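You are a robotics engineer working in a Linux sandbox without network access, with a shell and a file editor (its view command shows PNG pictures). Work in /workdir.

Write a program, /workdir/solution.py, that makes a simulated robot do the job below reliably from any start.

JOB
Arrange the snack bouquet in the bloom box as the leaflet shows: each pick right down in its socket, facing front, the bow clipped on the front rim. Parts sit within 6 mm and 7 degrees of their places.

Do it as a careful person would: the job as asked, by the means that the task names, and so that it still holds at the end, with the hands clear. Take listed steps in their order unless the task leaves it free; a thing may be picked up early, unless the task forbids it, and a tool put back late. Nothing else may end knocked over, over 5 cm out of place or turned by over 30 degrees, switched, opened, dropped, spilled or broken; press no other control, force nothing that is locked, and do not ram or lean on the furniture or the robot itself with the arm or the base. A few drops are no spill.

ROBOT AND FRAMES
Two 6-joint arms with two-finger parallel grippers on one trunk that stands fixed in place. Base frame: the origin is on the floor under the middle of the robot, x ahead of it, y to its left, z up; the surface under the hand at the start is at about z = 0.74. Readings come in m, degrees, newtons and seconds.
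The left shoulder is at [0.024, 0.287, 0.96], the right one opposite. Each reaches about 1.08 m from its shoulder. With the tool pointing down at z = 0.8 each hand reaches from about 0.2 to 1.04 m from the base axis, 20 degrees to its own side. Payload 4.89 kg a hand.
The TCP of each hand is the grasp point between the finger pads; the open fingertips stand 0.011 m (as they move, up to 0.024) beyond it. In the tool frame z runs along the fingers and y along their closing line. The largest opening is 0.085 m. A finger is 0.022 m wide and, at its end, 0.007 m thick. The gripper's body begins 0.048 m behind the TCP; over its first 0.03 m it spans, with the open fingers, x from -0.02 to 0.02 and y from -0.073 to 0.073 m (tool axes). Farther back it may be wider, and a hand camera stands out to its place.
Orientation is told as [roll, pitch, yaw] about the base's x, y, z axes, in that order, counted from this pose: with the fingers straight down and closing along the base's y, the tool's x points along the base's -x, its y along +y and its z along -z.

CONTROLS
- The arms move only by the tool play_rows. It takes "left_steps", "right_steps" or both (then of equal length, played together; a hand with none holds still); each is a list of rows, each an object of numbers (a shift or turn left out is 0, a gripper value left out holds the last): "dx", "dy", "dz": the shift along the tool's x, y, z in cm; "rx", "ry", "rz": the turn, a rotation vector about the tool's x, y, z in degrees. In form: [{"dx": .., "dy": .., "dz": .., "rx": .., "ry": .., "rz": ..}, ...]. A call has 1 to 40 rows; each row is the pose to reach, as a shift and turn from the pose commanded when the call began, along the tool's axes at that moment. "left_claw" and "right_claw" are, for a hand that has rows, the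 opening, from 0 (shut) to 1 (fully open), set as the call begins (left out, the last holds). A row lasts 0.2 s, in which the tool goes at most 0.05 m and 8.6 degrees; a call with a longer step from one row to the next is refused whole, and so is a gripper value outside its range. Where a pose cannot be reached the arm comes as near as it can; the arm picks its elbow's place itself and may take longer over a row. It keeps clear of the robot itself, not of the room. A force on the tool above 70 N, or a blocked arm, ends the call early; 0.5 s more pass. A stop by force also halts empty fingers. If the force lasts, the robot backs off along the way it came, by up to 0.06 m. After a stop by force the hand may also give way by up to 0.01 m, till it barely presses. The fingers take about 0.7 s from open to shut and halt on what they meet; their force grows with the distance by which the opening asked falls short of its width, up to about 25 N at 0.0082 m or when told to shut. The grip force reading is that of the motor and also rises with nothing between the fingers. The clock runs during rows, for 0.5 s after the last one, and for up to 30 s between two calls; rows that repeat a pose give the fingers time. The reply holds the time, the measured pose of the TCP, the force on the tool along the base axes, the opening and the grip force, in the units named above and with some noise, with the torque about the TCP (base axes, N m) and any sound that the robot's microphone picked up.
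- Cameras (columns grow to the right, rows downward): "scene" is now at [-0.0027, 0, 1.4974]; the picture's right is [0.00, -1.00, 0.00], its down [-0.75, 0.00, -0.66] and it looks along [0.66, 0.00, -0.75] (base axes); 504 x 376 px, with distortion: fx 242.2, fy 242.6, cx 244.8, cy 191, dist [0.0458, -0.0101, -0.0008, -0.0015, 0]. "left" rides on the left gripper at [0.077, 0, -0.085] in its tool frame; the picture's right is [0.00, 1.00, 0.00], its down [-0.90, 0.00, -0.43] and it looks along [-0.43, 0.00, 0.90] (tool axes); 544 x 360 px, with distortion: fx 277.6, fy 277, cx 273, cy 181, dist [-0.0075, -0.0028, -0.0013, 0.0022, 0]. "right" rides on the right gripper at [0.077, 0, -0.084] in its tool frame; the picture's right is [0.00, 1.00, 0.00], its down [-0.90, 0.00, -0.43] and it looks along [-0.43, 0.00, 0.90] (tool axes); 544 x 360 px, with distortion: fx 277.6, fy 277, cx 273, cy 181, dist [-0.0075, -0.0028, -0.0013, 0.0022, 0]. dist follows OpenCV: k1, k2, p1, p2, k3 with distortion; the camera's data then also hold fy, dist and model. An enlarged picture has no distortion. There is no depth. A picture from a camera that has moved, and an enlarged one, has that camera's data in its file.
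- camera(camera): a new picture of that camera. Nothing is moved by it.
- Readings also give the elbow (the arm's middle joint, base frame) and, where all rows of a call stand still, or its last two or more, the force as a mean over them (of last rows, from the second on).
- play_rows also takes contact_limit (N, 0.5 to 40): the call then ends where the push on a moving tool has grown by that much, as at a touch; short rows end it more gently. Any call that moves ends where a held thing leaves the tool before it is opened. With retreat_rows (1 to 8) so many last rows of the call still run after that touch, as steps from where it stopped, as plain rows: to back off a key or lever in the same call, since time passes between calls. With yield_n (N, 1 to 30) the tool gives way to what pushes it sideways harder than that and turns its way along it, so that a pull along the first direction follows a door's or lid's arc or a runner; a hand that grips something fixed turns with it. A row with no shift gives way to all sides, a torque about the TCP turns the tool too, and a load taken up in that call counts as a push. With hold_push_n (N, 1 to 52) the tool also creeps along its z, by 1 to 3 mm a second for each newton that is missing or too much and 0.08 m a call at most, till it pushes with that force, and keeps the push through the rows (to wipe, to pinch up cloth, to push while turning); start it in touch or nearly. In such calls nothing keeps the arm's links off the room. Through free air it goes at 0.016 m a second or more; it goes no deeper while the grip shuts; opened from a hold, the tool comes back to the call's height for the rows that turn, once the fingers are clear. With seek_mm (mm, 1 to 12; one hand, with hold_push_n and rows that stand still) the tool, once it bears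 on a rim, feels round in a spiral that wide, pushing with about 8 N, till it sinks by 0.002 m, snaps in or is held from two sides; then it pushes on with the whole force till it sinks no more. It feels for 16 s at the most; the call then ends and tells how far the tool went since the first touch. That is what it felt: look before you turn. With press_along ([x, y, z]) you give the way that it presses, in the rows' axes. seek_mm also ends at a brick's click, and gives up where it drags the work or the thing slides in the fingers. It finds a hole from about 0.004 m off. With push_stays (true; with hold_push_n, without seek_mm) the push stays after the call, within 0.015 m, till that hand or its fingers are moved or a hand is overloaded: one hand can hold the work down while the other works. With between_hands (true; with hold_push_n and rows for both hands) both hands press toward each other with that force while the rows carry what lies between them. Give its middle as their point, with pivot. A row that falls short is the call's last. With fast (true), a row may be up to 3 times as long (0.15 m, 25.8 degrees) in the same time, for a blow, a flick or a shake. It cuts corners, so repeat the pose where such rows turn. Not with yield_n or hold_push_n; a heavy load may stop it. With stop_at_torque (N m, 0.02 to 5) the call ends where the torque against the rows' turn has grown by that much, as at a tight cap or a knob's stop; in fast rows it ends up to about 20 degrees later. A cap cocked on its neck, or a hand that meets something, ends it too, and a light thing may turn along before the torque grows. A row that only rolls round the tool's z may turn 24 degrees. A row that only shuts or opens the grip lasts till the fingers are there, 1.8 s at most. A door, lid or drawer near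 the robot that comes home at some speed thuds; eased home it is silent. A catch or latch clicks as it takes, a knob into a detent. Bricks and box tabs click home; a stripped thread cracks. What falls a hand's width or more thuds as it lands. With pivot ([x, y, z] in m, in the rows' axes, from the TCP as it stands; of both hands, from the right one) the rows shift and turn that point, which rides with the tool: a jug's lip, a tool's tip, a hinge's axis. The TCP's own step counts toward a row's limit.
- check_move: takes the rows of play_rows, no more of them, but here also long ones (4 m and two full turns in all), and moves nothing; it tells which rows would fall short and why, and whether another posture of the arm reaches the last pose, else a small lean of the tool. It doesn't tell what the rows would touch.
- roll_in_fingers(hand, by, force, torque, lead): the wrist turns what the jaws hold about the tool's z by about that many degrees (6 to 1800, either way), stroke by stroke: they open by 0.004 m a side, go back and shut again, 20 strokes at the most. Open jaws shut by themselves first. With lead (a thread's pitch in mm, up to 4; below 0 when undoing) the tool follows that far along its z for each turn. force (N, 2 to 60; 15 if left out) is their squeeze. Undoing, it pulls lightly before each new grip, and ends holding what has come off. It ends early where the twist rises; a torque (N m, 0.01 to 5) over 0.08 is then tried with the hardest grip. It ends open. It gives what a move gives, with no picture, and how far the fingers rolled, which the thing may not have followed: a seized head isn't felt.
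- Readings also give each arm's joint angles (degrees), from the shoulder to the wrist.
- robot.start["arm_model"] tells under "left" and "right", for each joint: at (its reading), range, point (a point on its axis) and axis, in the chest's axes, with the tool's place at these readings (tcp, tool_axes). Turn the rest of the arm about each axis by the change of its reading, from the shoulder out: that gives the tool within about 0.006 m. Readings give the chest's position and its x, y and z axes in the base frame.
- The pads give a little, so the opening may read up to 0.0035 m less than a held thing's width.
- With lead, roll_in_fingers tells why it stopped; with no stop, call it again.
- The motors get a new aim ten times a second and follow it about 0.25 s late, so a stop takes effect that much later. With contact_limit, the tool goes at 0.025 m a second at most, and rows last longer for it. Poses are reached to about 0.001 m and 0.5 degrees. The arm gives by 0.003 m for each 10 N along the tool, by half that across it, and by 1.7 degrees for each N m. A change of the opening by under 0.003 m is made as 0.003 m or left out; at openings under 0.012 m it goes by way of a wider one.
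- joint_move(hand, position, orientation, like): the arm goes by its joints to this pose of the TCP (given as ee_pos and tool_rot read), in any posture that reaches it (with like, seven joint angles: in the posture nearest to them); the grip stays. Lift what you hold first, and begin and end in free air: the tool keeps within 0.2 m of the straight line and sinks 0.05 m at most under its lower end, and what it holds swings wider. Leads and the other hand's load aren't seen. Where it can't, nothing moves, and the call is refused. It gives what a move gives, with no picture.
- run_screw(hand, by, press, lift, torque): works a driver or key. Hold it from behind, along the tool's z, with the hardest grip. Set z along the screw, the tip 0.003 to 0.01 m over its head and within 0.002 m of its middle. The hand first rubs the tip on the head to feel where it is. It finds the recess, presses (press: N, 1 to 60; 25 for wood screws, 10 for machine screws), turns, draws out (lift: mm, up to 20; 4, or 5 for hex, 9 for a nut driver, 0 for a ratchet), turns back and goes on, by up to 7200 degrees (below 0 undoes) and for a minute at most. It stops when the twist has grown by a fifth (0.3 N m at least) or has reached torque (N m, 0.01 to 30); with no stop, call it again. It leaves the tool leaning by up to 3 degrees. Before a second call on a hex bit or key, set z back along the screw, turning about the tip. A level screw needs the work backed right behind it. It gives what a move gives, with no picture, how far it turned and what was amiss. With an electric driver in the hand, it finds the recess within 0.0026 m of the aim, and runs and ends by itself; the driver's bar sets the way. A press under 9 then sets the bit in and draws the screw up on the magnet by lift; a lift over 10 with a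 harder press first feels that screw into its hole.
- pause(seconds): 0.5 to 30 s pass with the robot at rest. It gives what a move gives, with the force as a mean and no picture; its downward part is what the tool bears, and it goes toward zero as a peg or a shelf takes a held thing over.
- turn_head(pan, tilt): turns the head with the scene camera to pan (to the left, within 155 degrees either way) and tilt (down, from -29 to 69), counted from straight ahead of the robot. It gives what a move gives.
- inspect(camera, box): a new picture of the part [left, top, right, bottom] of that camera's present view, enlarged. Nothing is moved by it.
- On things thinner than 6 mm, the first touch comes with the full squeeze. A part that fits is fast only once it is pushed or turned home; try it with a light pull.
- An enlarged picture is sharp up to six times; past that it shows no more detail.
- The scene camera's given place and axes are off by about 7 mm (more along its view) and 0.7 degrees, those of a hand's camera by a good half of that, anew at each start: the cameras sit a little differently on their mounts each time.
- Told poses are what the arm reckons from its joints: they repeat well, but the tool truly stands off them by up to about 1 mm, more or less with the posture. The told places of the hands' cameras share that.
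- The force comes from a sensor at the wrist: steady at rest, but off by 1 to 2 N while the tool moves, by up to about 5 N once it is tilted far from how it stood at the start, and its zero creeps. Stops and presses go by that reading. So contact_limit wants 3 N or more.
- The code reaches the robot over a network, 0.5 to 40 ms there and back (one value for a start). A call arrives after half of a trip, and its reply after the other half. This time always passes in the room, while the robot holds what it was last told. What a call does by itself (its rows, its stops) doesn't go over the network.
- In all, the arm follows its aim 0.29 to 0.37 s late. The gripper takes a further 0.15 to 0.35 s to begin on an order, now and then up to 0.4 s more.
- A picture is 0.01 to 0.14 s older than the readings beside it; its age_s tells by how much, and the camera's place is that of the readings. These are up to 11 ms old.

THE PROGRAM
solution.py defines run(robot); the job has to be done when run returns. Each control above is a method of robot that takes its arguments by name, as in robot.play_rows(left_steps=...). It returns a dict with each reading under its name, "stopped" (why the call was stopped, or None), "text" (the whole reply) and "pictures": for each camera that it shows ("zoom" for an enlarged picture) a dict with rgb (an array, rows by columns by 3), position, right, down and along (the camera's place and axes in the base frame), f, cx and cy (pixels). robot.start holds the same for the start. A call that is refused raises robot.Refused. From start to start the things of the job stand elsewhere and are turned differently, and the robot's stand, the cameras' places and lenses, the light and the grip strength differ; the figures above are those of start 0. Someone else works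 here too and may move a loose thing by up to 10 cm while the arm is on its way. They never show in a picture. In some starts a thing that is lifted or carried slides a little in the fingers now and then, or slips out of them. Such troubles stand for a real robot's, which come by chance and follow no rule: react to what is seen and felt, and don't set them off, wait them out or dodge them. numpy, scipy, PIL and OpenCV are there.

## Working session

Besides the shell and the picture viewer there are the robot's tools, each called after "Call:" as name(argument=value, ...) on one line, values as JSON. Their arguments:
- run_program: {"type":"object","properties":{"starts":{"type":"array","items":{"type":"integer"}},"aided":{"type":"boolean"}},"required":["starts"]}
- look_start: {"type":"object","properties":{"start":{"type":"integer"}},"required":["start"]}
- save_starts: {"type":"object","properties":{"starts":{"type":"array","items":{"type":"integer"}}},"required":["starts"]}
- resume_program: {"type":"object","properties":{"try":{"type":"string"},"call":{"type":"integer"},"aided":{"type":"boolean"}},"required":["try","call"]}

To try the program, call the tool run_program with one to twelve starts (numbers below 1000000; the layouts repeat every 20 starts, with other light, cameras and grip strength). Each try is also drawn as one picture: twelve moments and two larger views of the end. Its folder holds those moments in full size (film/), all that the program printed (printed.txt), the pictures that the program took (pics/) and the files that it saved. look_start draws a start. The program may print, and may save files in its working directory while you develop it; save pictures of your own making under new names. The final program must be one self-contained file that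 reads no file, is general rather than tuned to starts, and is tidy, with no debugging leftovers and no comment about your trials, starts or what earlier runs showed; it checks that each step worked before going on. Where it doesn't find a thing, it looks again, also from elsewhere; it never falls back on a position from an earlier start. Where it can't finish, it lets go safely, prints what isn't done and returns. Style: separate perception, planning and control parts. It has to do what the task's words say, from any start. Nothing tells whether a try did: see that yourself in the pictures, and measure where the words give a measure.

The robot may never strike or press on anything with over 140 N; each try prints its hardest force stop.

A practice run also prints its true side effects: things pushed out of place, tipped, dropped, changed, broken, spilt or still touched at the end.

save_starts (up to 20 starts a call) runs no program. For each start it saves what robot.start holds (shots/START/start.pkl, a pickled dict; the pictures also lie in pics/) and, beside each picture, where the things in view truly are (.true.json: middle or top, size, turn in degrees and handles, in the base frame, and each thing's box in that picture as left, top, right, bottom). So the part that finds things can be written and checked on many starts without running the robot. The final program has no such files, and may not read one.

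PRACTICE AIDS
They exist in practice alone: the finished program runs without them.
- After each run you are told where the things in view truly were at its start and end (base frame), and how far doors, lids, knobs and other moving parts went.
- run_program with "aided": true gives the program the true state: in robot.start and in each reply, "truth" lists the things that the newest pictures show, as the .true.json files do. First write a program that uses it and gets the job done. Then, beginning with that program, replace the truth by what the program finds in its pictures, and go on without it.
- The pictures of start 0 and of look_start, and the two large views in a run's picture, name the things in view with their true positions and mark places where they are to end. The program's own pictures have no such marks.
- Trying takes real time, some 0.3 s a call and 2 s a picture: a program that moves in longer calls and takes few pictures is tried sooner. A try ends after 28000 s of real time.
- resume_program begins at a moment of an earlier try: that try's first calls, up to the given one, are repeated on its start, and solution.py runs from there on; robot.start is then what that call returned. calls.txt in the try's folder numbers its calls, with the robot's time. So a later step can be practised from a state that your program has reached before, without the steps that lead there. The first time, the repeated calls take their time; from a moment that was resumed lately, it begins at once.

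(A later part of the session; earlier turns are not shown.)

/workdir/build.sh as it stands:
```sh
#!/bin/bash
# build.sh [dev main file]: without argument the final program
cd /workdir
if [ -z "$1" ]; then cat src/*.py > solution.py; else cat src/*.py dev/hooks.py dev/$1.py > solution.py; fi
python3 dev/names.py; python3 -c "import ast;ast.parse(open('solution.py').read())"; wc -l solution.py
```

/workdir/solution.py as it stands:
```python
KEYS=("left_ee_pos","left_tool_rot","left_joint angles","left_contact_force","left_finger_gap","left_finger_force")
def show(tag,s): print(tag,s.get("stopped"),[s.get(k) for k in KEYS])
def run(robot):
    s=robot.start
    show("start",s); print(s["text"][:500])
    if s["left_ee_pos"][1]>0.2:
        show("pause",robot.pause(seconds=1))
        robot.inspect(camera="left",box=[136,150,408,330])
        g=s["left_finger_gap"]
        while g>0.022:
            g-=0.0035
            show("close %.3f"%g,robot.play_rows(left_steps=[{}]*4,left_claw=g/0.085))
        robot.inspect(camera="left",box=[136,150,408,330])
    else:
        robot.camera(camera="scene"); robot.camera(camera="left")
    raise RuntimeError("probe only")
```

```bash
cd /workdir && ./build.sh && cmp solution.py dev/solution_run055.py && echo same && wc -l solution.py src/* && diff -r src dev/src_run055 && echo srcsame
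```

```text
2270 solution.py
same
  2270 solution.py
   173 src/10_geometry.py
   271 src/20_models.py
   469 src/30_perception.py
   506 src/40_planning.py
   851 src/50_control.py
  4540 total
srcsame
```

```bash
cd /workdir && sed -n 1,430p src/50_control.py
```

```text
# ======================================================================================
# Control
# ======================================================================================

ROW_KEYS = "dx", "dy", "dz", "rx", "ry", "rz"
TOUCH, FIRM = 4.0, 35.0  # newtons
EMPTY = 0.3 * MM  # shut fingers with nothing between them read less
FRICTION = 0.5  # of a stick on a socket, at the most
TRIES = 8
FAINT, PLAIN = 0.025, 0.15  # the likeness of a loose part that is worth a closer look, and of one that leaves no doubt
NUDGES = np.array([(0, 0), (0, 0), (0, 1.5), (0, -1.5), (1.5, 0), (-1.5, 0)]) * MM


class Bump(Trouble):
    """A hand has met something where the way was thought to be free."""


class Eye(Camera):
    """A camera of the robot."""

    def __init__(self, robot, name):
        super().__init__()
        self.robot, self.name = robot, name
        picture = robot.start["pictures"][name]
        self.f, self.centre = picture["f"], np.array([picture["cx"], picture["cy"]])
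        self.size = np.array(picture["rgb"].shape[1::-1])
        self.balanced(picture["rgb"])

    def view(self, directions, known, slack=0.4 * MM):
        """An enlarged picture that takes in the directions, which are given in the camera's frame."""
        pixels = np.clip(self.f * directions[:, :2] / np.maximum(directions[:, 2:], 0.01) + self.centre, 0, self.size)
        size = self.size * np.clip((np.ptp(pixels, axis=0) / self.size).max(), 0.2, 1)
        corner = np.clip((pixels.min(0) + pixels.max(0) - size) / 2, 0, self.size - size)
        reply = self.robot.inspect(camera=self.name, box=[int(round(v)) for v in (*corner, *corner + size)])
        return View(reply["pictures"]["zoom"], self, known, slack)


class Hand:
    """One arm with its gripper and camera."""

    def __init__(self, robot, side):
        self.robot, self.side, self.arm, self.eye = robot, side, Arm(side), Eye(robot, side)
        self.home, self.trail = shift(0.4, 0.62 * self.arm.sign, 1.12) @ DOWN, []
        self.read(robot.start)

    def read(self, reply):
        axes = Rotation.from_euler("xyz", reply[f"{self.side}_tool_rot"], degrees=True).as_matrix()
        self.pose = pose(reply[f"{self.side}_ee_pos"], axes) @ DOWN
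        self.gap = reply[f"{self.side}_finger_gap"]

    def solids(self, tool=None, gap=None):
        tool = self.pose if tool is None else tool
        links = self.arm.links.at(self.arm.frames(np.nan_to_num(self.arm.joints(tool)))[:4])
        return links + gripper(self.gap if gap is None else gap).at(tool)

    def view(self, points, margin, known, slack=0.4 * MM):
        local = apply(inv(self.pose @ CAMERA @ self.eye.mount), points)
        return self.eye.view((local[:, None] + CORNERS * (margin, margin, 0)).reshape(-1, 3), known, slack)

    def play(self, tools, **options):
        """Go through the tool poses, a row for each; True if a touch has ended the move."""
        steps = untwist(inv(self.pose) @ tools) * np.repeat((100, 180 / np.pi), 3)
        rows = [dict(zip(ROW_KEYS, step)) for step in steps.tolist()]
        try:
            reply = self.robot.play_rows(**{f"{self.side}_steps": rows + rows[-1:]}, **options)
        except self.robot.Refused as refusal:
            raise Trouble(str(refusal)) from refusal
        self.read(reply)
        why = reply["stopped"]
        if why and "as much as was asked" not in why:
            raise Trouble(why) if "left the tool" in why else Bump(why)
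        return bool(why)

    def fingers(self, gap):
        self.play(np.repeat(self.pose[None], 3, 0), **{f"{self.side}_claw": min(gap / FULL_GAP, 1.0)})

    def is_empty(self):
        self.fingers(0)
        return self.gap < EMPTY

    def swing(self, q, pace):
        """Go straight in the joints, easing off and on, and never fast downward."""
        start = self.arm.joints(self.pose)
        self.trail.append(start)
        tools = self.arm.tool(np.linspace(start, q, 41))
        length, angle = apart(tools[:-1], tools[1:])
        rows = 40 * max(length.max() / 0.042 / pace, angle.max() / 7.6 / pace, -np.diff(tools[:, 2, 3]).min() / 0.02)
        calls = int(rows // 35) + 1
        speeds = np.convolve(np.ones(int(rows / calls) + 1), np.ones(3))
        for call in range(calls):
            self.play(self.arm.tool(start + np.outer(call + speeds.cumsum() / speeds.sum(), q - start) / calls))

    def line(self, tool):
        self.play(between(self.pose, tool))

    def feel(self, tool, step, force=TOUCH):
        """Go straight and slowly; True if a touch has ended the move."""
        return self.play(between(self.pose, tool, step), contact_limit=force)

    def pause(self, seconds):
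        reply = self.robot.pause(seconds=seconds)
        self.read(reply)
        return reply

    def force(self):
        return np.array(self.pause(1.5)[f"{self.side}_contact_force"])

    def bear_down(self, force, step=(0, 0, 0)):
        """Press straight down from where the tool touches, and keep that up through a level step."""
        way = placed(np.outer(np.clip(np.linspace(-0.4, 1, 32), 0, 1), step), self.pose[None])
        self.play(way, hold_push_n=force, press_along=(-self.pose[2, :3]).tolist())

    def is_caught(self, free, top):
        """Whether what is held resists a light pull on its way up to a height; free is the force on it in free air."""
        for _ in range(20):
            push = (self.force() - free) @ UP
            if push < -1.5 or self.pose[2, 3] > top:
                break
            self.line(pose(UP * (1 + max(push, 0) / 4) * MM) @ self.pose)
        return push < -1.5

    def settle(self, tool):
        """Take out what is left of the error at a pose."""
        for _ in range(2):
            distance, angle = apart(self.pose, tool)
            if distance > 0.3 * MM or angle > 0.12:
                self.line(tool)


class Job:
    def __init__(self, robot):
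        self.robot, self.head = robot, Eye(robot, "scene")
        self.hands = [Hand(robot, "left"), Hand(robot, "right")]
        self.world = World(self.hands)
        self.surfaces = []

    # ---- moving ----

    def move(self, hand, tool, first=True):
        """Take the hand to a pose, round all that is known; out of a tight spot it first feels its way."""
        for force in (6, 10):
            if self.world.as_it_is(hand).room(hand.arm.joints(hand.pose[None]), 0)[0] < -0.003:
                self.ease_out(hand, UP, force)
        for _ in range(2):
            for q in self.find_way(hand, tool, first)[1:]:
                hand.swing(q, 0.8 if self.world.load(hand) else 1.0)
            if apart(hand.pose, tool)[0] < 0.005:
                return
        raise Bump(f"the {hand.side} hand did not get where it was sent")

    def find_way(self, hand, tool, first):
        """The postures on a free way to a pose; for a hand that goes first, the other one makes way if it has to."""
        world, other = self.world, self.world.other(hand)
        route = plan_route(world, hand, tool, [(0.15, 120), (0.1, 300)])
        if route is None and first and not world.load(other):
            with contextlib.suppress(NoWay):
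                self.move(other, other.home, first=False)
        if route is None:
            route = plan_route(world, hand, tool, [(0.1, 300), (0.05, 400), (0.0, 400)])
        if route is None:
            raise NoWay(f"no free way for the {hand.side} hand")
        return route

    def ease_out(self, hand, liked, force):
        hand.feel(plan_exit(self.world, hand, liked), 3.5 * MM, force)

    def rest(self, hand):
        if apart(hand.pose, hand.home)[0] > 0.01:
            self.move(hand, hand.home)

    def make_way_for(self, hand):
        other = self.world.other(hand)
        if not self.world.load(other):
            self.rest(other)

    def open_to(self, hand, gap):
        """Set the opening of an empty hand, where its fingers have room for that."""
        if abs(gap - hand.gap) > 0.002:
            mover = self.world.mover(hand, gap, load=jaws(max(gap, hand.gap)))
            if mover.room(hand.arm.joints(hand.pose[None]), 0.01)[0] < 0.004:
                self.rest(hand)
            hand.fingers(gap)

    def arms(self):
        return join(hand.solids() for hand in self.hands).grown(0.0015)

    def nearest_hand(self, place):
        """The free hand that is to look at a place; one whose camera is dazzled counts as farther off."""
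        return min((hand for hand in self.hands if not self.world.load(hand)),
                   key=lambda hand: np.linalg.norm(hand.arm.base[:2, 3] - place[:2]) + 0.6 * np.mean(hand.eye.glares))

    # ---- looking ----

    def look_round(self, hand, points, margin, known, count, tilts, distances, screen=Solids()):
        """Pictures of the points from several sides, past the screen and what is known to stand round them."""
        world = self.world
        self.make_way_for(hand)
        self.open_to(hand, FULL_GAP)
        views = []
        for tool in viewpoints(world.as_it_is(hand), points, known + screen + world.clutter, count, tilts, distances):
            self.move(hand, tool)
            views.append(hand.view(points, margin, known + self.arms()))
        if len(views) < 2:
            raise NoWay("no place to look from")
        return views

    def overview(self, pan, tilt):
        self.robot.turn_head(pan=pan, tilt=tilt)
        return self.head.view(CORNERS[1::2] * (0.6, 0.4, 1), self.arms())

    def find_stands(self):
        """Where the box and the racks stand, roughly."""
        world, places = self.world, on_table(np.arange(0.3, 1.1, 0.008), np.arange(-0.7, 0.7, 0.008))
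        stands = [Thing(BOX, np.eye(4))] + [Thing(model, np.eye(4)) for model, _ in RACKS]
        parts = [Thing(kind, seat, rack) for rack, (_, seats) in zip(stands[1:], RACKS) for kind, seat in seats]
        wanted = list(stands)
        for pan, tilt in ((0, 50), (22, 50), (-22, 50), (0, 40), (0, 62)):
            view = self.overview(pan, tilt)
            for stand in list(wanted):
                stand.local, score = find_stand([view], stand.model, [p for p in parts if p.carrier is stand], places)
                if score > 0.1:
                    wanted.remove(stand)
            if not wanted:
                world.box, world.racks, world.parts = stands[0], stands[1:], parts
                return
        raise Trouble(f"the {wanted[0].model.name} is not to be seen")

    def find_room(self):
        self.world.bare = bare_places(self.overview(0, 60), self.world.things(*self.hands))

    def scan(self, rack):
        """Three pictures a little apart, for what else stands round the rack and the box."""
        hand, behind = self.nearest_hand(rack.pose[:3, 3]), rack.pose[:3, 1]
        target = (rack.pose + self.world.box.pose)[:3, 3] / 2 + 0.1 * behind + 0.12 * UP
        heading = np.degrees(np.arctan2(behind[1], behind[0]))
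        tools = sights(target, heading + np.array([0, -20, 20]), (45, 35), (0.5, 0.56))
        tools = tools[:, None] @ CAMERA @ placed(np.array([(0, 0, 0), (0.04, 0, 0), (0, -0.04, 0)])) @ inv(CAMERA)
        cost = self.world.carrier(hand).strain(tools, 0.02, 0.04) + 0.1 * np.arange(len(tools))
        views = []
        for tool in tools[cost.argmin()]:
            self.move(hand, tool)
            views.append(hand.eye.view(CORNERS[1::2], self.arms()))
        self.surfaces.append((views[0], surface_points(views)))
        self.rest(hand)

    def map_clutter(self, tolerance):
        points = np.concatenate([apply(view.pose, local) for view, local in self.surfaces])
        points = points[points[:, 2] > TABLE + 0.035]
        beside = self.world.things(*self.hands).distance(points * (1, 1, 0) + UP * TABLE) > tolerance
        self.world.clutter = columns_under(points[beside])

    def calibrate(self, hand):
        """How the hand's camera sits on its mount, and where the box stands, from all round the box."""
        box = self.world.box
        for _ in range(2):
            views = self.look_round(hand, apply(box.pose, ring(95, 56, 60)), 0.03,
                                    self.world.things(box, *self.hands), 6, (10, 25, 40), (0.24, 0.3, 0.36))
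            guess, _ = find_stand(views, BOX, [], around(box.pose[:3, 3], 0.12, 0.008))
            found = fit(views, BOX.solids, guess, spread_of(0.01, 3) * LEVEL, 0.008, spread_of(0.005, 0.4))
            box.local = found.pose
            if found.share > 0.55:
                hand.eye.mount = hand.eye.mount @ found.mount
                return
        raise Trouble("the box does not look as it should")

    def examine(self, rack):
        """Where a rack stands, from close by."""
        points = apply(rack.pose, ring(83, 110, 30))
        views = self.look_round(self.nearest_hand(rack.pose[:3, 3]), points, 0.1, Solids(), 3, (25, 40), (0.36, 0.42))
        self.locate(rack, views, 0.04)

    def search_for(self, stand, views, radius):
        heading = np.degrees(np.arctan2(stand.pose[1, 0], stand.pose[0, 0]))
        return find_stand(views, stand.model, self.world.load(stand), around(stand.pose[:3, 3], radius, 0.008),
                          heading + np.arange(-48, 49, 4))

    def locate(self, stand, views, radius):
        """Set the pose of the box or a rack from pictures; with a radius, it is first searched for that far.

        False if the pictures take in too little of it.
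        """
        guess = self.search_for(stand, views, radius)[0] if radius else stand.pose
        solids = stand.model.solids + self.world.cargo(stand).grown(0.002).blank()
        found = fit(views, solids, guess, spread_of(0.003, 1) * LEVEL, 0.004 if radius else 0.002)
        if found.visible < 40 and not radius:
            return False
        stand.doubted = found.share < 0.4
        if stand.doubted:
            raise Trouble(f"the {stand.model.name} is not where it was")
        stand.local = found.pose
        return True

    def lose(self, part):
        part.pass_to(None)
        self.world.parts.remove(part)
        self.world.missing.append(part)

    def regain(self, kind, place):
        """Enter a missing part at the place where it has been found."""
        world, part = self.world, Thing(kind, place)
        world.missing.remove(min(world.missing, key=lambda lost: (lost.model is not kind, apart(lost.pose, place)[0])))
        world.parts.append(part)
        tops = world.clutter.poses[:, :3, 3] + world.clutter.halves * UP
        world.clutter = world.clutter[part.solids().distance(tops) > 0.02]
        if kind is BOW and straddles_rim(inv(world.box.pose) @ place):
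            part.pass_to(world.box)
        return part

    def spot(self, views, kind, place, radius, *without):
        """The pose and likeness of what looks most like a loose part of the kind near the place."""
        world = self.world
        if kind is BOW:
            found, score = find_on_rim(views, world.box.pose @ RIM)
            if score > 0.17:
                return found, score
        alike = (join(part.solids() for part in world.parts if part not in without)
                 + world.things().only("socket", "holder"))
        views = [view.masked(alike.grown(0.002)) for view in views]
        return find_bow(views, place, radius) if kind is BOW else find_loose(views, kind, place, radius)

    def survey(self):
        for hand in self.hands:
            self.rest(hand)
        self.find_stands()
        self.find_room()
        self.surfaces = []
        for rack in self.world.racks:
            self.scan(rack)
        self.map_clutter(0.04)
        for hand in self.hands:
            self.calibrate(hand)
        for rack in self.world.racks:
            self.examine(rack)
        self.map_clutter(0.02)

    def find_again(self, stand):
        """Find the box or a rack after it has been moved."""
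        if stand.misses >= TRIES:
            raise NoWay(f"the {stand.model.name} is not to be found")
        for hand in self.hands:
            self.park(hand)
        place = stand.pose[:3, 3]
        view = self.overview(float(np.degrees(np.arctan2(place[1], place[0]))), 50)
        found, score = self.search_for(stand, [view], 0.15)
        if score > 0.03:
            stand.local = found
        hand = self.nearest_hand(place)
        views = self.look_round(hand, stand.solids().corners(), 0.06, Solids(), 3, (15, 30), (0.42, 0.5))
        stand.misses += 1
        self.locate(stand, views, 0.1)
        stand.misses = 0
        self.world.bare = self.world.bare[np.argsort(stand.solids().distance(self.world.bare) < 0.055, kind="stable")]

    def watch(self, hand, stand):
        """Set the pose of the box or a rack from where the hand is; False if too little of it is in sight."""
        known = self.world.things(stand, *self.hands) + self.arms() + self.world.cargo(hand).at(hand.pose).grown(0.003)
        return self.locate(stand, [hand.view(stand.solids().corners(), 0.01, known)], 0)

    def hover(self, hand, tool, stand):
        """Go high over a tool pose, and see from there that the box or the rack is in its place."""
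        self.make_way_for(hand)
        self.move(hand, above(self.world, hand, tool, stand))
        if not self.watch(hand, stand):
            self.find_again(stand)
            self.make_way_for(hand)

    def hunt(self, kind):
        """Look for a missing part: where it was last, all over the table, and in the end once more in the sockets."""
        world = self.world
        last = [np.array([*part.pose[:2, 3], TABLE]) for part in world.missing[::-1] if part.model is kind]
        first = last + [world.box.pose[:3, 3] + 0.04 * UP]
        others = on_table((0.36, 0.56, 0.76), (-0.4, -0.2, 0, 0.2, 0.4))
        for place in first + sorted(others, key=lambda other: np.linalg.norm(other - first[0])):
            with contextlib.suppress(NoWay):
                views = self.look_round(self.nearest_hand(place), place + ring(70, 70, 5), 0.1, Solids(), 3,
                                        (25, 12, 45), (0.34, 0.42), world.things(*self.hands))
                found, score = self.spot(views, kind, place, 0.17)
                found = self.study(kind, found) if score > FAINT else None
                if found is not None:
                    self.regain(kind, found)
                    return
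        if not any(self.look_in_sockets(kind, place, 5, 0.55) for place in last):
            print(f"The {kind.name} is nowhere to be seen.")

    def look_in_sockets(self, kind, tip, sides, least):
        """Whether a missing pick has fallen into a socket near where its tip was, and is seen standing there."""
        world = self.world
        near = [Thing(kind, seat, stand) for stand, seat in world.open_sockets()
                if kind is not BOW and np.linalg.norm((stand.pose @ seat)[:2, 3] - tip[:2]) < 0.05]
        if not near:
            return False
        points, screen = np.vstack([signs_of(part) for part in near]), world.things(*self.hands)
        views = self.look_round(self.nearest_hand(tip), points, 0.025, Solids(), sides, (35, 50), (0.3, 0.36), screen)
        found = find_standing(views, kind, np.array([part.pose for part in near]), screen, least)
        if found is not None:
            self.regain(kind, found).pass_to(min(near, key=lambda part: apart(part.pose, found)[0]).carrier)
        return found is not None

    def study(self, kind, guess, *without):
        """The pose of a loose part from close by, once two looks agree on it; None if it is not there.

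        A pick that is mostly hidden is looked at from more sides, and counts only if its edges fit well.
        """
        screen, sides = self.world.things(*without, *self.hands), 3
        for _ in range(4):
            points = apply(guess, np.vstack([kind.foot, kind.head]))
            views = self.look_round(self.nearest_hand(points.mean(0)), points, 0.03, Solids(), sides,
                                    (38, 50, 26, 14), (0.24, 0.3, 0.36), screen)
            found, score = self.spot(views, kind, points.mean(0), 0.08, *without)
            sure = score > PLAIN
            if kind is not BOW:
                solids = kind.solids + screen.grown(-0.001).at(inv(found)).blank()
                edges = fit(views, solids, found, spread_of(0.003, (4, 4, 3)), 0.003, step=MM)
                found = edges.pose if edges.share > 0.4 else found
                sure |= sides > 3 and score > FAINT and edges.share > 0.72 and edges.visible > 150
            distance, angle = apart(guess, found)
            if sure and distance < 0.02 and angle < 60:
                return found
            if sure:
                guess = found
            elif sides == 3 and score > FAINT / 2:
                sides = 6
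            else:
                break
        return None

    def gauge(self, hand, part):
        """Measure how the part sits in the fingers, with the cameras of both hands."""
```

```bash
cd /workdir && sed -n 430,851p src/50_control.py
```

```text
        """Measure how the part sits in the fingers, with the cameras of both hands."""
        helper, kind = self.world.other(hand), part.model
        points, views = apply(part.pose, np.vstack([kind.foot, kind.head])), []
        for tool in gauge_views(self.world, hand, kind, hand.pose, part.pose)[1]:
            self.move(helper, tool)
            views.append(helper.view(points, 0.02, self.arms(), MM))
        if len(views) < 2:
            raise NoWay(f"no room to look at the {kind.name} in the hand")
        hand.pause(0.5)
        found = find_held(views + [hand.view(points, 0.02, self.arms())], part, hand.pose, hand.gap)
        if found is None:
            raise NoWay(f"the {kind.name} is not to be seen in the hand")
        part.local = inv(hand.pose) @ found

    def audit(self):
        """Look from several sides at what has newly been put in the box, and go after what does not stand there."""
        world, box = self.world, self.world.box
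        self.go_after()
        parts = [part for part in world.load(box) if part.home and not part.checked]
        if not parts:
            return
        points = np.vstack([apply(box.pose, ring(95, 56, 69))] + [signs_of(part) for part in parts])
        views = self.look_round(self.nearest_hand(box.pose[:3, 3]), points, 0.03, world.things(box, *self.hands), 4,
                                (35, 50), (0.34, 0.42), world.things(*parts, *self.hands))
        self.locate(box, views, 0)
        for part in parts:
            part.checked = presence(views, part, world.things(part, *self.hands)) > 0.57
        self.go_after([part for part in parts if not part.checked])

    def go_after(self, parts=()):
        """Find the box and the racks if they may have moved, and then these parts and others that have got away."""
        for part in parts:
            self.lose(part)
            for thing in [part] + self.world.stands_at(part):
                thing.doubted = True
        for stand in self.world.stands():
            if stand.doubted:
                self.find_again(stand)
        for part in [part for part in self.world.missing if part.doubted]:
            part.doubted = False
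            if not self.look_in_sockets(part.model, part.pose[:3, 3], 3, 0.7):
                self.hunt(part.model)

    # ---- handling ----

    def grasp(self, hand, part, grip, width, pinched=False):
        """From a little way off, close the fingers on a part; if they touch what it lies on, they first get clear."""
        goal = part.pose @ grip
        part.misses += 1
        if hand.feel(goal, 2 * MM):
            if apart(hand.pose, goal)[0] > 0.008:
                raise Trouble(f"the fingers met something on their way to the {part.model.name}")
            hand.line(hand.pose @ shift(z=fingertip(hand.gap) - fingertip(width) - MM))
        hand.fingers(0)
        if not max(width - 0.008, EMPTY) < hand.gap < width + 0.009:
            raise Trouble(f"the fingers did not close on the {part.model.name}")
        part.pass_to(hand)
        part.misses, part.pinched = 0, pinched

    def take(self, hand, part, grip):
        """Take a part by its head, and draw it out of where it stands or leans.

        A bow whose clip holds the rim would lift the box: it is left there, to be pressed down.
        """
        stand, kind, axis = part.carrier, part.model, way_out(part.model, part.pose)
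        self.make_way_for(hand)
        if stand:
            self.open_to(hand, FULL_GAP)
            self.hover(hand, backed_off(part.pose @ grip, axis, LIFT), stand)
            if kind is BOW:
                part.local = inv(stand.pose) @ find_on_post(hand.view(signs_of(part), 0.06, self.arms()), part.pose)
        self.open_to(hand, kind.opening)
        self.move(hand, backed_off(part.pose @ grip, axis, LIFT))
        box = self.world.box
        free = hand.force() if kind is BOW and hangs_at_rim(inv(box.pose) @ part.pose) else None
        try:
            self.grasp(hand, part, grip, kind.thickness)
        except Trouble:
            gone = hand.gap < EMPTY
            self.withdraw(hand, kind.opening, axis)
            if stand:
                self.hover(hand, hand.pose, stand)
                if gone:
                    self.lose(part)
            raise
        if stand:
            hand.feel(pose(axis * LIFT) @ hand.pose, 4 * MM, 12)
        elif free is not None and hand.is_caught(free, hand.pose[2, 3] + 0.012):
            part.pass_to(box)
            self.withdraw(hand, kind.opening, axis)
        else:
            self.lift(hand, part, unit(axis + 1.1 * UP))

    def lift(self, hand, part, liked):
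        """Take a loose part into the open, and see that what it lay at has stayed in its place."""
        stands = self.world.stands_at(part)
        self.ease_out(hand, liked, 10)
        for stand in stands:
            self.watch(hand, stand)

    def pick_up(self, part, seat):
        """Lift a loose part: by its head if the fingers get round that well, or else with a pinch, for which it may
        first have to be drawn into the open."""
        world, kind = self.world, part.model
        for _ in range(3):
            found = self.study(kind, part.pose, part)
            if found is None:
                self.lose(part)
                raise Trouble(f"the {kind.name} is not where it lay")
            part.local = found
            cost, hand, grip = plan_fetch(world, part, seat)
            rescue = None if cost + 3 * part.misses < 8 else plan_rescue(world, part, seat)
            if rescue:
                return self.pinch(part, *rescue)
            drag = None if min(cost, abs(cost - DETOUR)) + 3 * part.misses < 14 else plan_drag(world, part)
            if drag:
                self.drag(part, *drag)
            elif np.isfinite(cost):
                return self.take(hand, part, grip)
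            else:
                break
        raise NoWay(f"no way to pick up the {kind.name} where it lies")

    def drag(self, part, hand, tool, step):
        self.make_way_for(hand)
        self.open_to(hand, 0)
        self.move(hand, pose(UP * 0.03) @ tool)
        part.misses += 1
        if hand.feel(pose(UP * -0.015) @ tool, MM):
            hand.bear_down(6, step)
        hand.feel(pose(UP * 0.03) @ hand.pose, 4 * MM, 20)

    def pinch(self, part, hand, grip, width, opening):
        world, tool = self.world, part.pose @ grip
        self.make_way_for(hand)
        self.open_to(hand, opening)
        self.move(hand, tool @ shift(z=-LIFT))
        view = hand.view(signs_of(part), 0.04, self.arms())
        if presence([view], part, world.things(part, *self.hands)) < 0.25 and not part.misses:
            part.misses += 1
            raise Trouble(f"the {part.model.name} is not where it lay")
        try:
            self.grasp(hand, part, grip, width, pinched=True)
        except Trouble:
            self.withdraw(hand, opening, -tool[:3, 2])
            raise
        self.lift(hand, part, -tool[:3, 2])

    def hand_over(self, giver, part, seat):
        """Give a pinched part to the other hand, which takes it by its head."""
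        world, kind, taker = self.world, part.model, self.world.other(giver)
        grips, costs = box_grips(world, taker, part, seat)
        _, place = plan_meeting(world, giver, kind, inv(part.local), grips, costs)
        if place is None or part.misses > 1:
            raise NoWay(f"no way to pass the {kind.name} from hand to hand")
        self.move(giver, place @ inv(part.local))
        if kind is not BOW:
            self.gauge(giver, part)
        cost, grip = plan_taking(world, giver, kind, giver.pose, part.pose, grips, costs, room=MM)
        if np.isinf(cost):
            raise NoWay(f"the {kind.name} has slid too far in the fingers")
        self.open_to(taker, kind.opening)
        self.move(taker, backed_off(part.pose @ grip, part.pose[:3, 2], LIFT))
        try:
            self.grasp(taker, part, grip, kind.thickness)
        except Trouble:
            self.withdraw(taker, kind.opening, part.pose[:3, 2])
            raise
        self.withdraw(giver, giver.gap + 0.02, -giver.pose[:3, 2])
        self.rest(giver)

    def push_in(self, hand, part, tool):
        """Push a pick from just over its socket right down.

        False if it stops short, if nothing drags on it, or if it meets no bottom.
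        """
        axis, halfway = part.pose[:3, 2], part.model.way_in[2][2, 3]

        def left():
            return (hand.pose - tool(0))[:3, 3] @ axis

        def drag():
            """The force along the stick, and how much of it may come from rubbing on the socket's outside."""
            extra = hand.force() - free
            return extra @ axis, FRICTION * np.linalg.norm(np.cross(extra, axis))

        free = hand.force()
        if hand.feel(tool(halfway), MM, 10) and left() > halfway + 0.005:
            return False
        push, rub = drag()
        if push < max(1.5, 0.8 + rub):
            hand.feel(tool(halfway / 2), MM, 10)
            push, rub = drag()
            hand.line(tool(left() + 0.005))
            back, back_rub = drag()
            if push - back < max(1.5, 0.6 + rub + back_rub) or -back < 0.2 * push:
                return False
        if not hand.feel(tool(-0.009), MM, 9) or left() > 0.008:
            return False
        for force, enough in ((16, 0.0015), (28, 0.004)):
            if left() > enough:
                hand.feel(tool(-0.009), MM, force)
        return True

    def clip_on(self, hand, part, tool):
        """Push the bow down on the rim as far as the grip holds; False if its clip does not take the rim."""
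        free, (_, over, halfway) = hand.force(), part.model.way_in
        hand.feel(tool(halfway[2, 3]), MM, FIRM)
        return hand.is_caught(free, tool(over[2, 3] - 2 * MM)[2, 3])

    def press_home(self, bow, seat):
        """Press the bow right down on the rim with the shut fingertips, no harder than it takes."""
        box = self.world.box
        hand, press = plan_press(self.world, bow, seat)

        def tool(offset):
            return box.pose @ pose(offset) @ press

        self.open_to(hand, 0)
        self.hover(hand, tool(BEFORE_PRESS), box)
        self.move(hand, tool(BEFORE_PRESS))
        hand.feel(tool(BEFORE_PRESS * UP), 2 * MM, 6)
        for force in (15, 28, 40, 50):
            touched = hand.feel(tool(-0.022 * UP), MM, force if force <= 40 else TOUCH)
            if force > 40:
                hand.bear_down(force)
            left = (hand.pose - box.pose @ press)[2, 3]
            if left < 0.0025:
                break
        hand.feel(pose(UP * 0.008) @ hand.pose, 2 * MM, 40)
        hand.feel(tool(BEFORE_PRESS), 3 * MM, 20)
        if not touched or left < -0.006:
            self.go_after([bow])
        if not -0.006 <= left < 0.004:
            raise Trouble("the bow did not go home")
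        bow.local, bow.home = seat, True

    def set_in(self, hand, part, seat):
        """Take the held part to its seat and let it go there."""
        world, kind, box = self.world, part.model, self.world.box
        clear, over, _ = (shift(*NUDGES[part.misses % len(NUDGES)]) @ T for T in kind.way_in)

        def tool(offset):
            return box.pose @ seat @ offset @ inv(part.local)

        def lowered(height):
            return tool(shift(*over[:2, 3], height))

        self.move(hand, plan_station(world, hand, part, tool(clear)))
        self.gauge(hand, part)
        if kind is BOW and abs(part.local[1, 2]) > np.sin(np.radians(MOST_SKEW)):
            raise NoWay("the bow sits too much askew in the fingers to be pushed on")
        if np.isinf(world.mover(hand, hand.gap).strain(np.array([[tool(over), lowered(0)]]), -0.0035)):
            raise NoWay(f"no room to put the {kind.name} in as it is held")
        gauged = hand.gap
        self.hover(hand, tool(clear), box)
        self.move(hand, tool(clear))
        self.watch(hand, box)
        if abs(hand.gap - gauged) > MM:
            raise Trouble(f"the {kind.name} has slid in the fingers")
        blocked = (all(hand.feel(tool(over), 2 * MM, force) for force in (TOUCH, 6))
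                   and apart(hand.pose, tool(over))[0] > 0.003)
        if not blocked:
            hand.settle(tool(over))
        if blocked or not (self.clip_on if kind is BOW else self.push_in)(hand, part, lowered):
            part.misses += 1
            if not blocked:
                hand.feel(tool(over), 2 * MM, 30)
            hand.feel(tool(clear), 2 * MM, 10)
            raise Trouble(f"the {kind.name} did not go into its seat")
        part.carrier, part.home = box, kind is not BOW
        part.local = seat if part.home else seat @ shift(z=0.012)
        self.withdraw(hand, kind.opening, part.pose[:3, 2])

    def withdraw(self, hand, opening, up):
        """Open the fingers and draw them back."""
        hand.fingers(opening)
        hand.feel(backed_off(hand.pose, up, LIFT), 4 * MM, 6)

    def park(self, hand):
        """Take a hand out of the way; one that holds a part stays over the table."""
        if self.world.load(hand):
            place = self.world.bare[0] + (0, 0.1 * hand.arm.sign, hand.pose[2, 3] - TABLE)
            self.move(hand, above(self.world, hand, pose(place, hand.pose[:3, :3]), self.world.racks[1]))
        else:
            self.rest(hand)

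    def lay_down(self, hand, part):
        """Lower a held part onto bare table and let it go."""
        self.make_way_for(hand)
        tool = plan_laying(self.world, hand, part)
        self.move(hand, pose(UP * LIFT) @ tool)
        if hand.feel(tool, 2 * MM):
            hand.line(pose(UP * MM) @ hand.pose)
        self.lose(part)
        self.withdraw(hand, hand.gap + 0.016, UP)

    # ---- the job ----

    def held(self):
        return [part for hand in self.hands for part in self.world.load(hand)]

    def attempt(self, action, *arguments):
        """The trouble that an action meets, or None."""
        try:
            action(*arguments)
        except Trouble as trouble:
            self.take_stock(trouble)
            return trouble
        return None

    def take_stock(self, trouble):
        """After a trouble, make sure of what is held and of where things stand."""
        for _ in range(3):
            print(f"Trouble: {trouble}.")
            for stand in self.world.stands():
                stand.doubted |= isinstance(trouble, Bump)
            try:
                return self.go_after([part for part in self.held() if part.carrier.is_empty()])
            except Trouble as further:
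                trouble = further

    def persist(self, action, *arguments):
        """Whether an action goes through within a few attempts."""
        return any(self.attempt(action, *arguments) is None for _ in range(3))

    def fetch(self, kind, seat, choice):
        """Get a part of the kind into a hand: first one astray at the box, then one from a rack, then a loose one."""
        world = self.world
        plans = [(*plan_fetch(world, part, seat), part) for part in world.waiting(kind) if part.carrier]

        def order(plan):
            return world.box not in world.stands_at(plan[3]), plan[0]

        plans = sorted((plan for plan in plans if np.isfinite(plan[0])), key=order)[:1]
        plans = sorted(plans + [(np.inf, None, None, part) for part in world.waiting(kind) if not part.carrier],
                       key=order)
        if not plans:
            raise NoWay(f"no grip takes the {kind.name} to its place")
        _, hand, grip, part = plans[choice % len(plans)]
        if hand:
            self.take(hand, part, grip)
        else:
            self.pick_up(part, seat)

    def fill(self, kind, seat, choice):
        """Fill one seat, going on from where things stand."""
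        self.go_after()
        for part in self.held():
            if part.model is not kind:
                self.lay_down(part.carrier, part)
        if not (self.held() or kind is BOW and self.world.waiting(BOW)[0].carrier is self.world.box):
            self.fetch(kind, seat, choice)
        for part in self.held():
            if part.pinched:
                self.hand_over(part.carrier, part, seat)
            self.set_in(part.carrier, part, seat)
        if kind is BOW:
            self.press_home(*self.world.waiting(BOW), seat)

    def empty_seats(self, step):
        return [(kind, seat) for kind, seat in step
                if not any(part.home and part.local is seat for part in self.world.parts)]

    def let_go(self):
        for _ in range(3):
            for part in self.held():
                self.attempt(self.lay_down, part.carrier, part)

    def work_on(self, step, searching):
        """Fill a step's empty seats; picks that are not at hand are searched for, or else left for later."""
        for kind, seat in self.empty_seats(step):
            stuck = 0
            for choice in range(TRIES):
                if not self.empty_seats([(kind, seat)]):
                    break
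                if searching and not self.world.waiting(kind):
                    self.persist(self.hunt, kind)
                if not self.world.waiting(kind):
                    break
                stuck = stuck + 1 if isinstance(self.attempt(self.fill, kind, seat, choice), NoWay) else 0
                if stuck > 1 and not self.held():
                    break
                if stuck > 1:
                    self.let_go()
                    stuck = 0
            self.let_go()

    def complete(self, step):
        self.work_on(step, searching=False)
        for _ in range(2):
            self.work_on(step, searching=True)
            self.persist(self.audit)
            if not self.empty_seats(step):
                break

    def arrange(self):
        """Do the steps in their order; then try once more what could not be done in its turn."""
        if self.persist(self.survey):
            for step in LEAFLET + LEAFLET:
                if self.empty_seats(step) and all(stand.misses < TRIES for stand in self.world.stands()):
                    self.complete(step)

    def finish(self):
        """Leave the hands empty and clear, and tell what is not done."""
        self.let_go()
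        for hand in self.hands:
            self.attempt(self.rest, hand)
        for stand in self.world.stands():
            if stand.doubted:
                print(f"Not done: the {stand.model.name} has not been found again, and may have been upset.")
        for number, step in enumerate(LEAFLET, 1):
            for kind, _ in self.empty_seats(step):
                print(f"Not done: in step {number}, one {kind.name} is not in its place.")


def run(robot):
    job = Job(robot)
    try:
        job.arrange()
    finally:
        job.finish()
```

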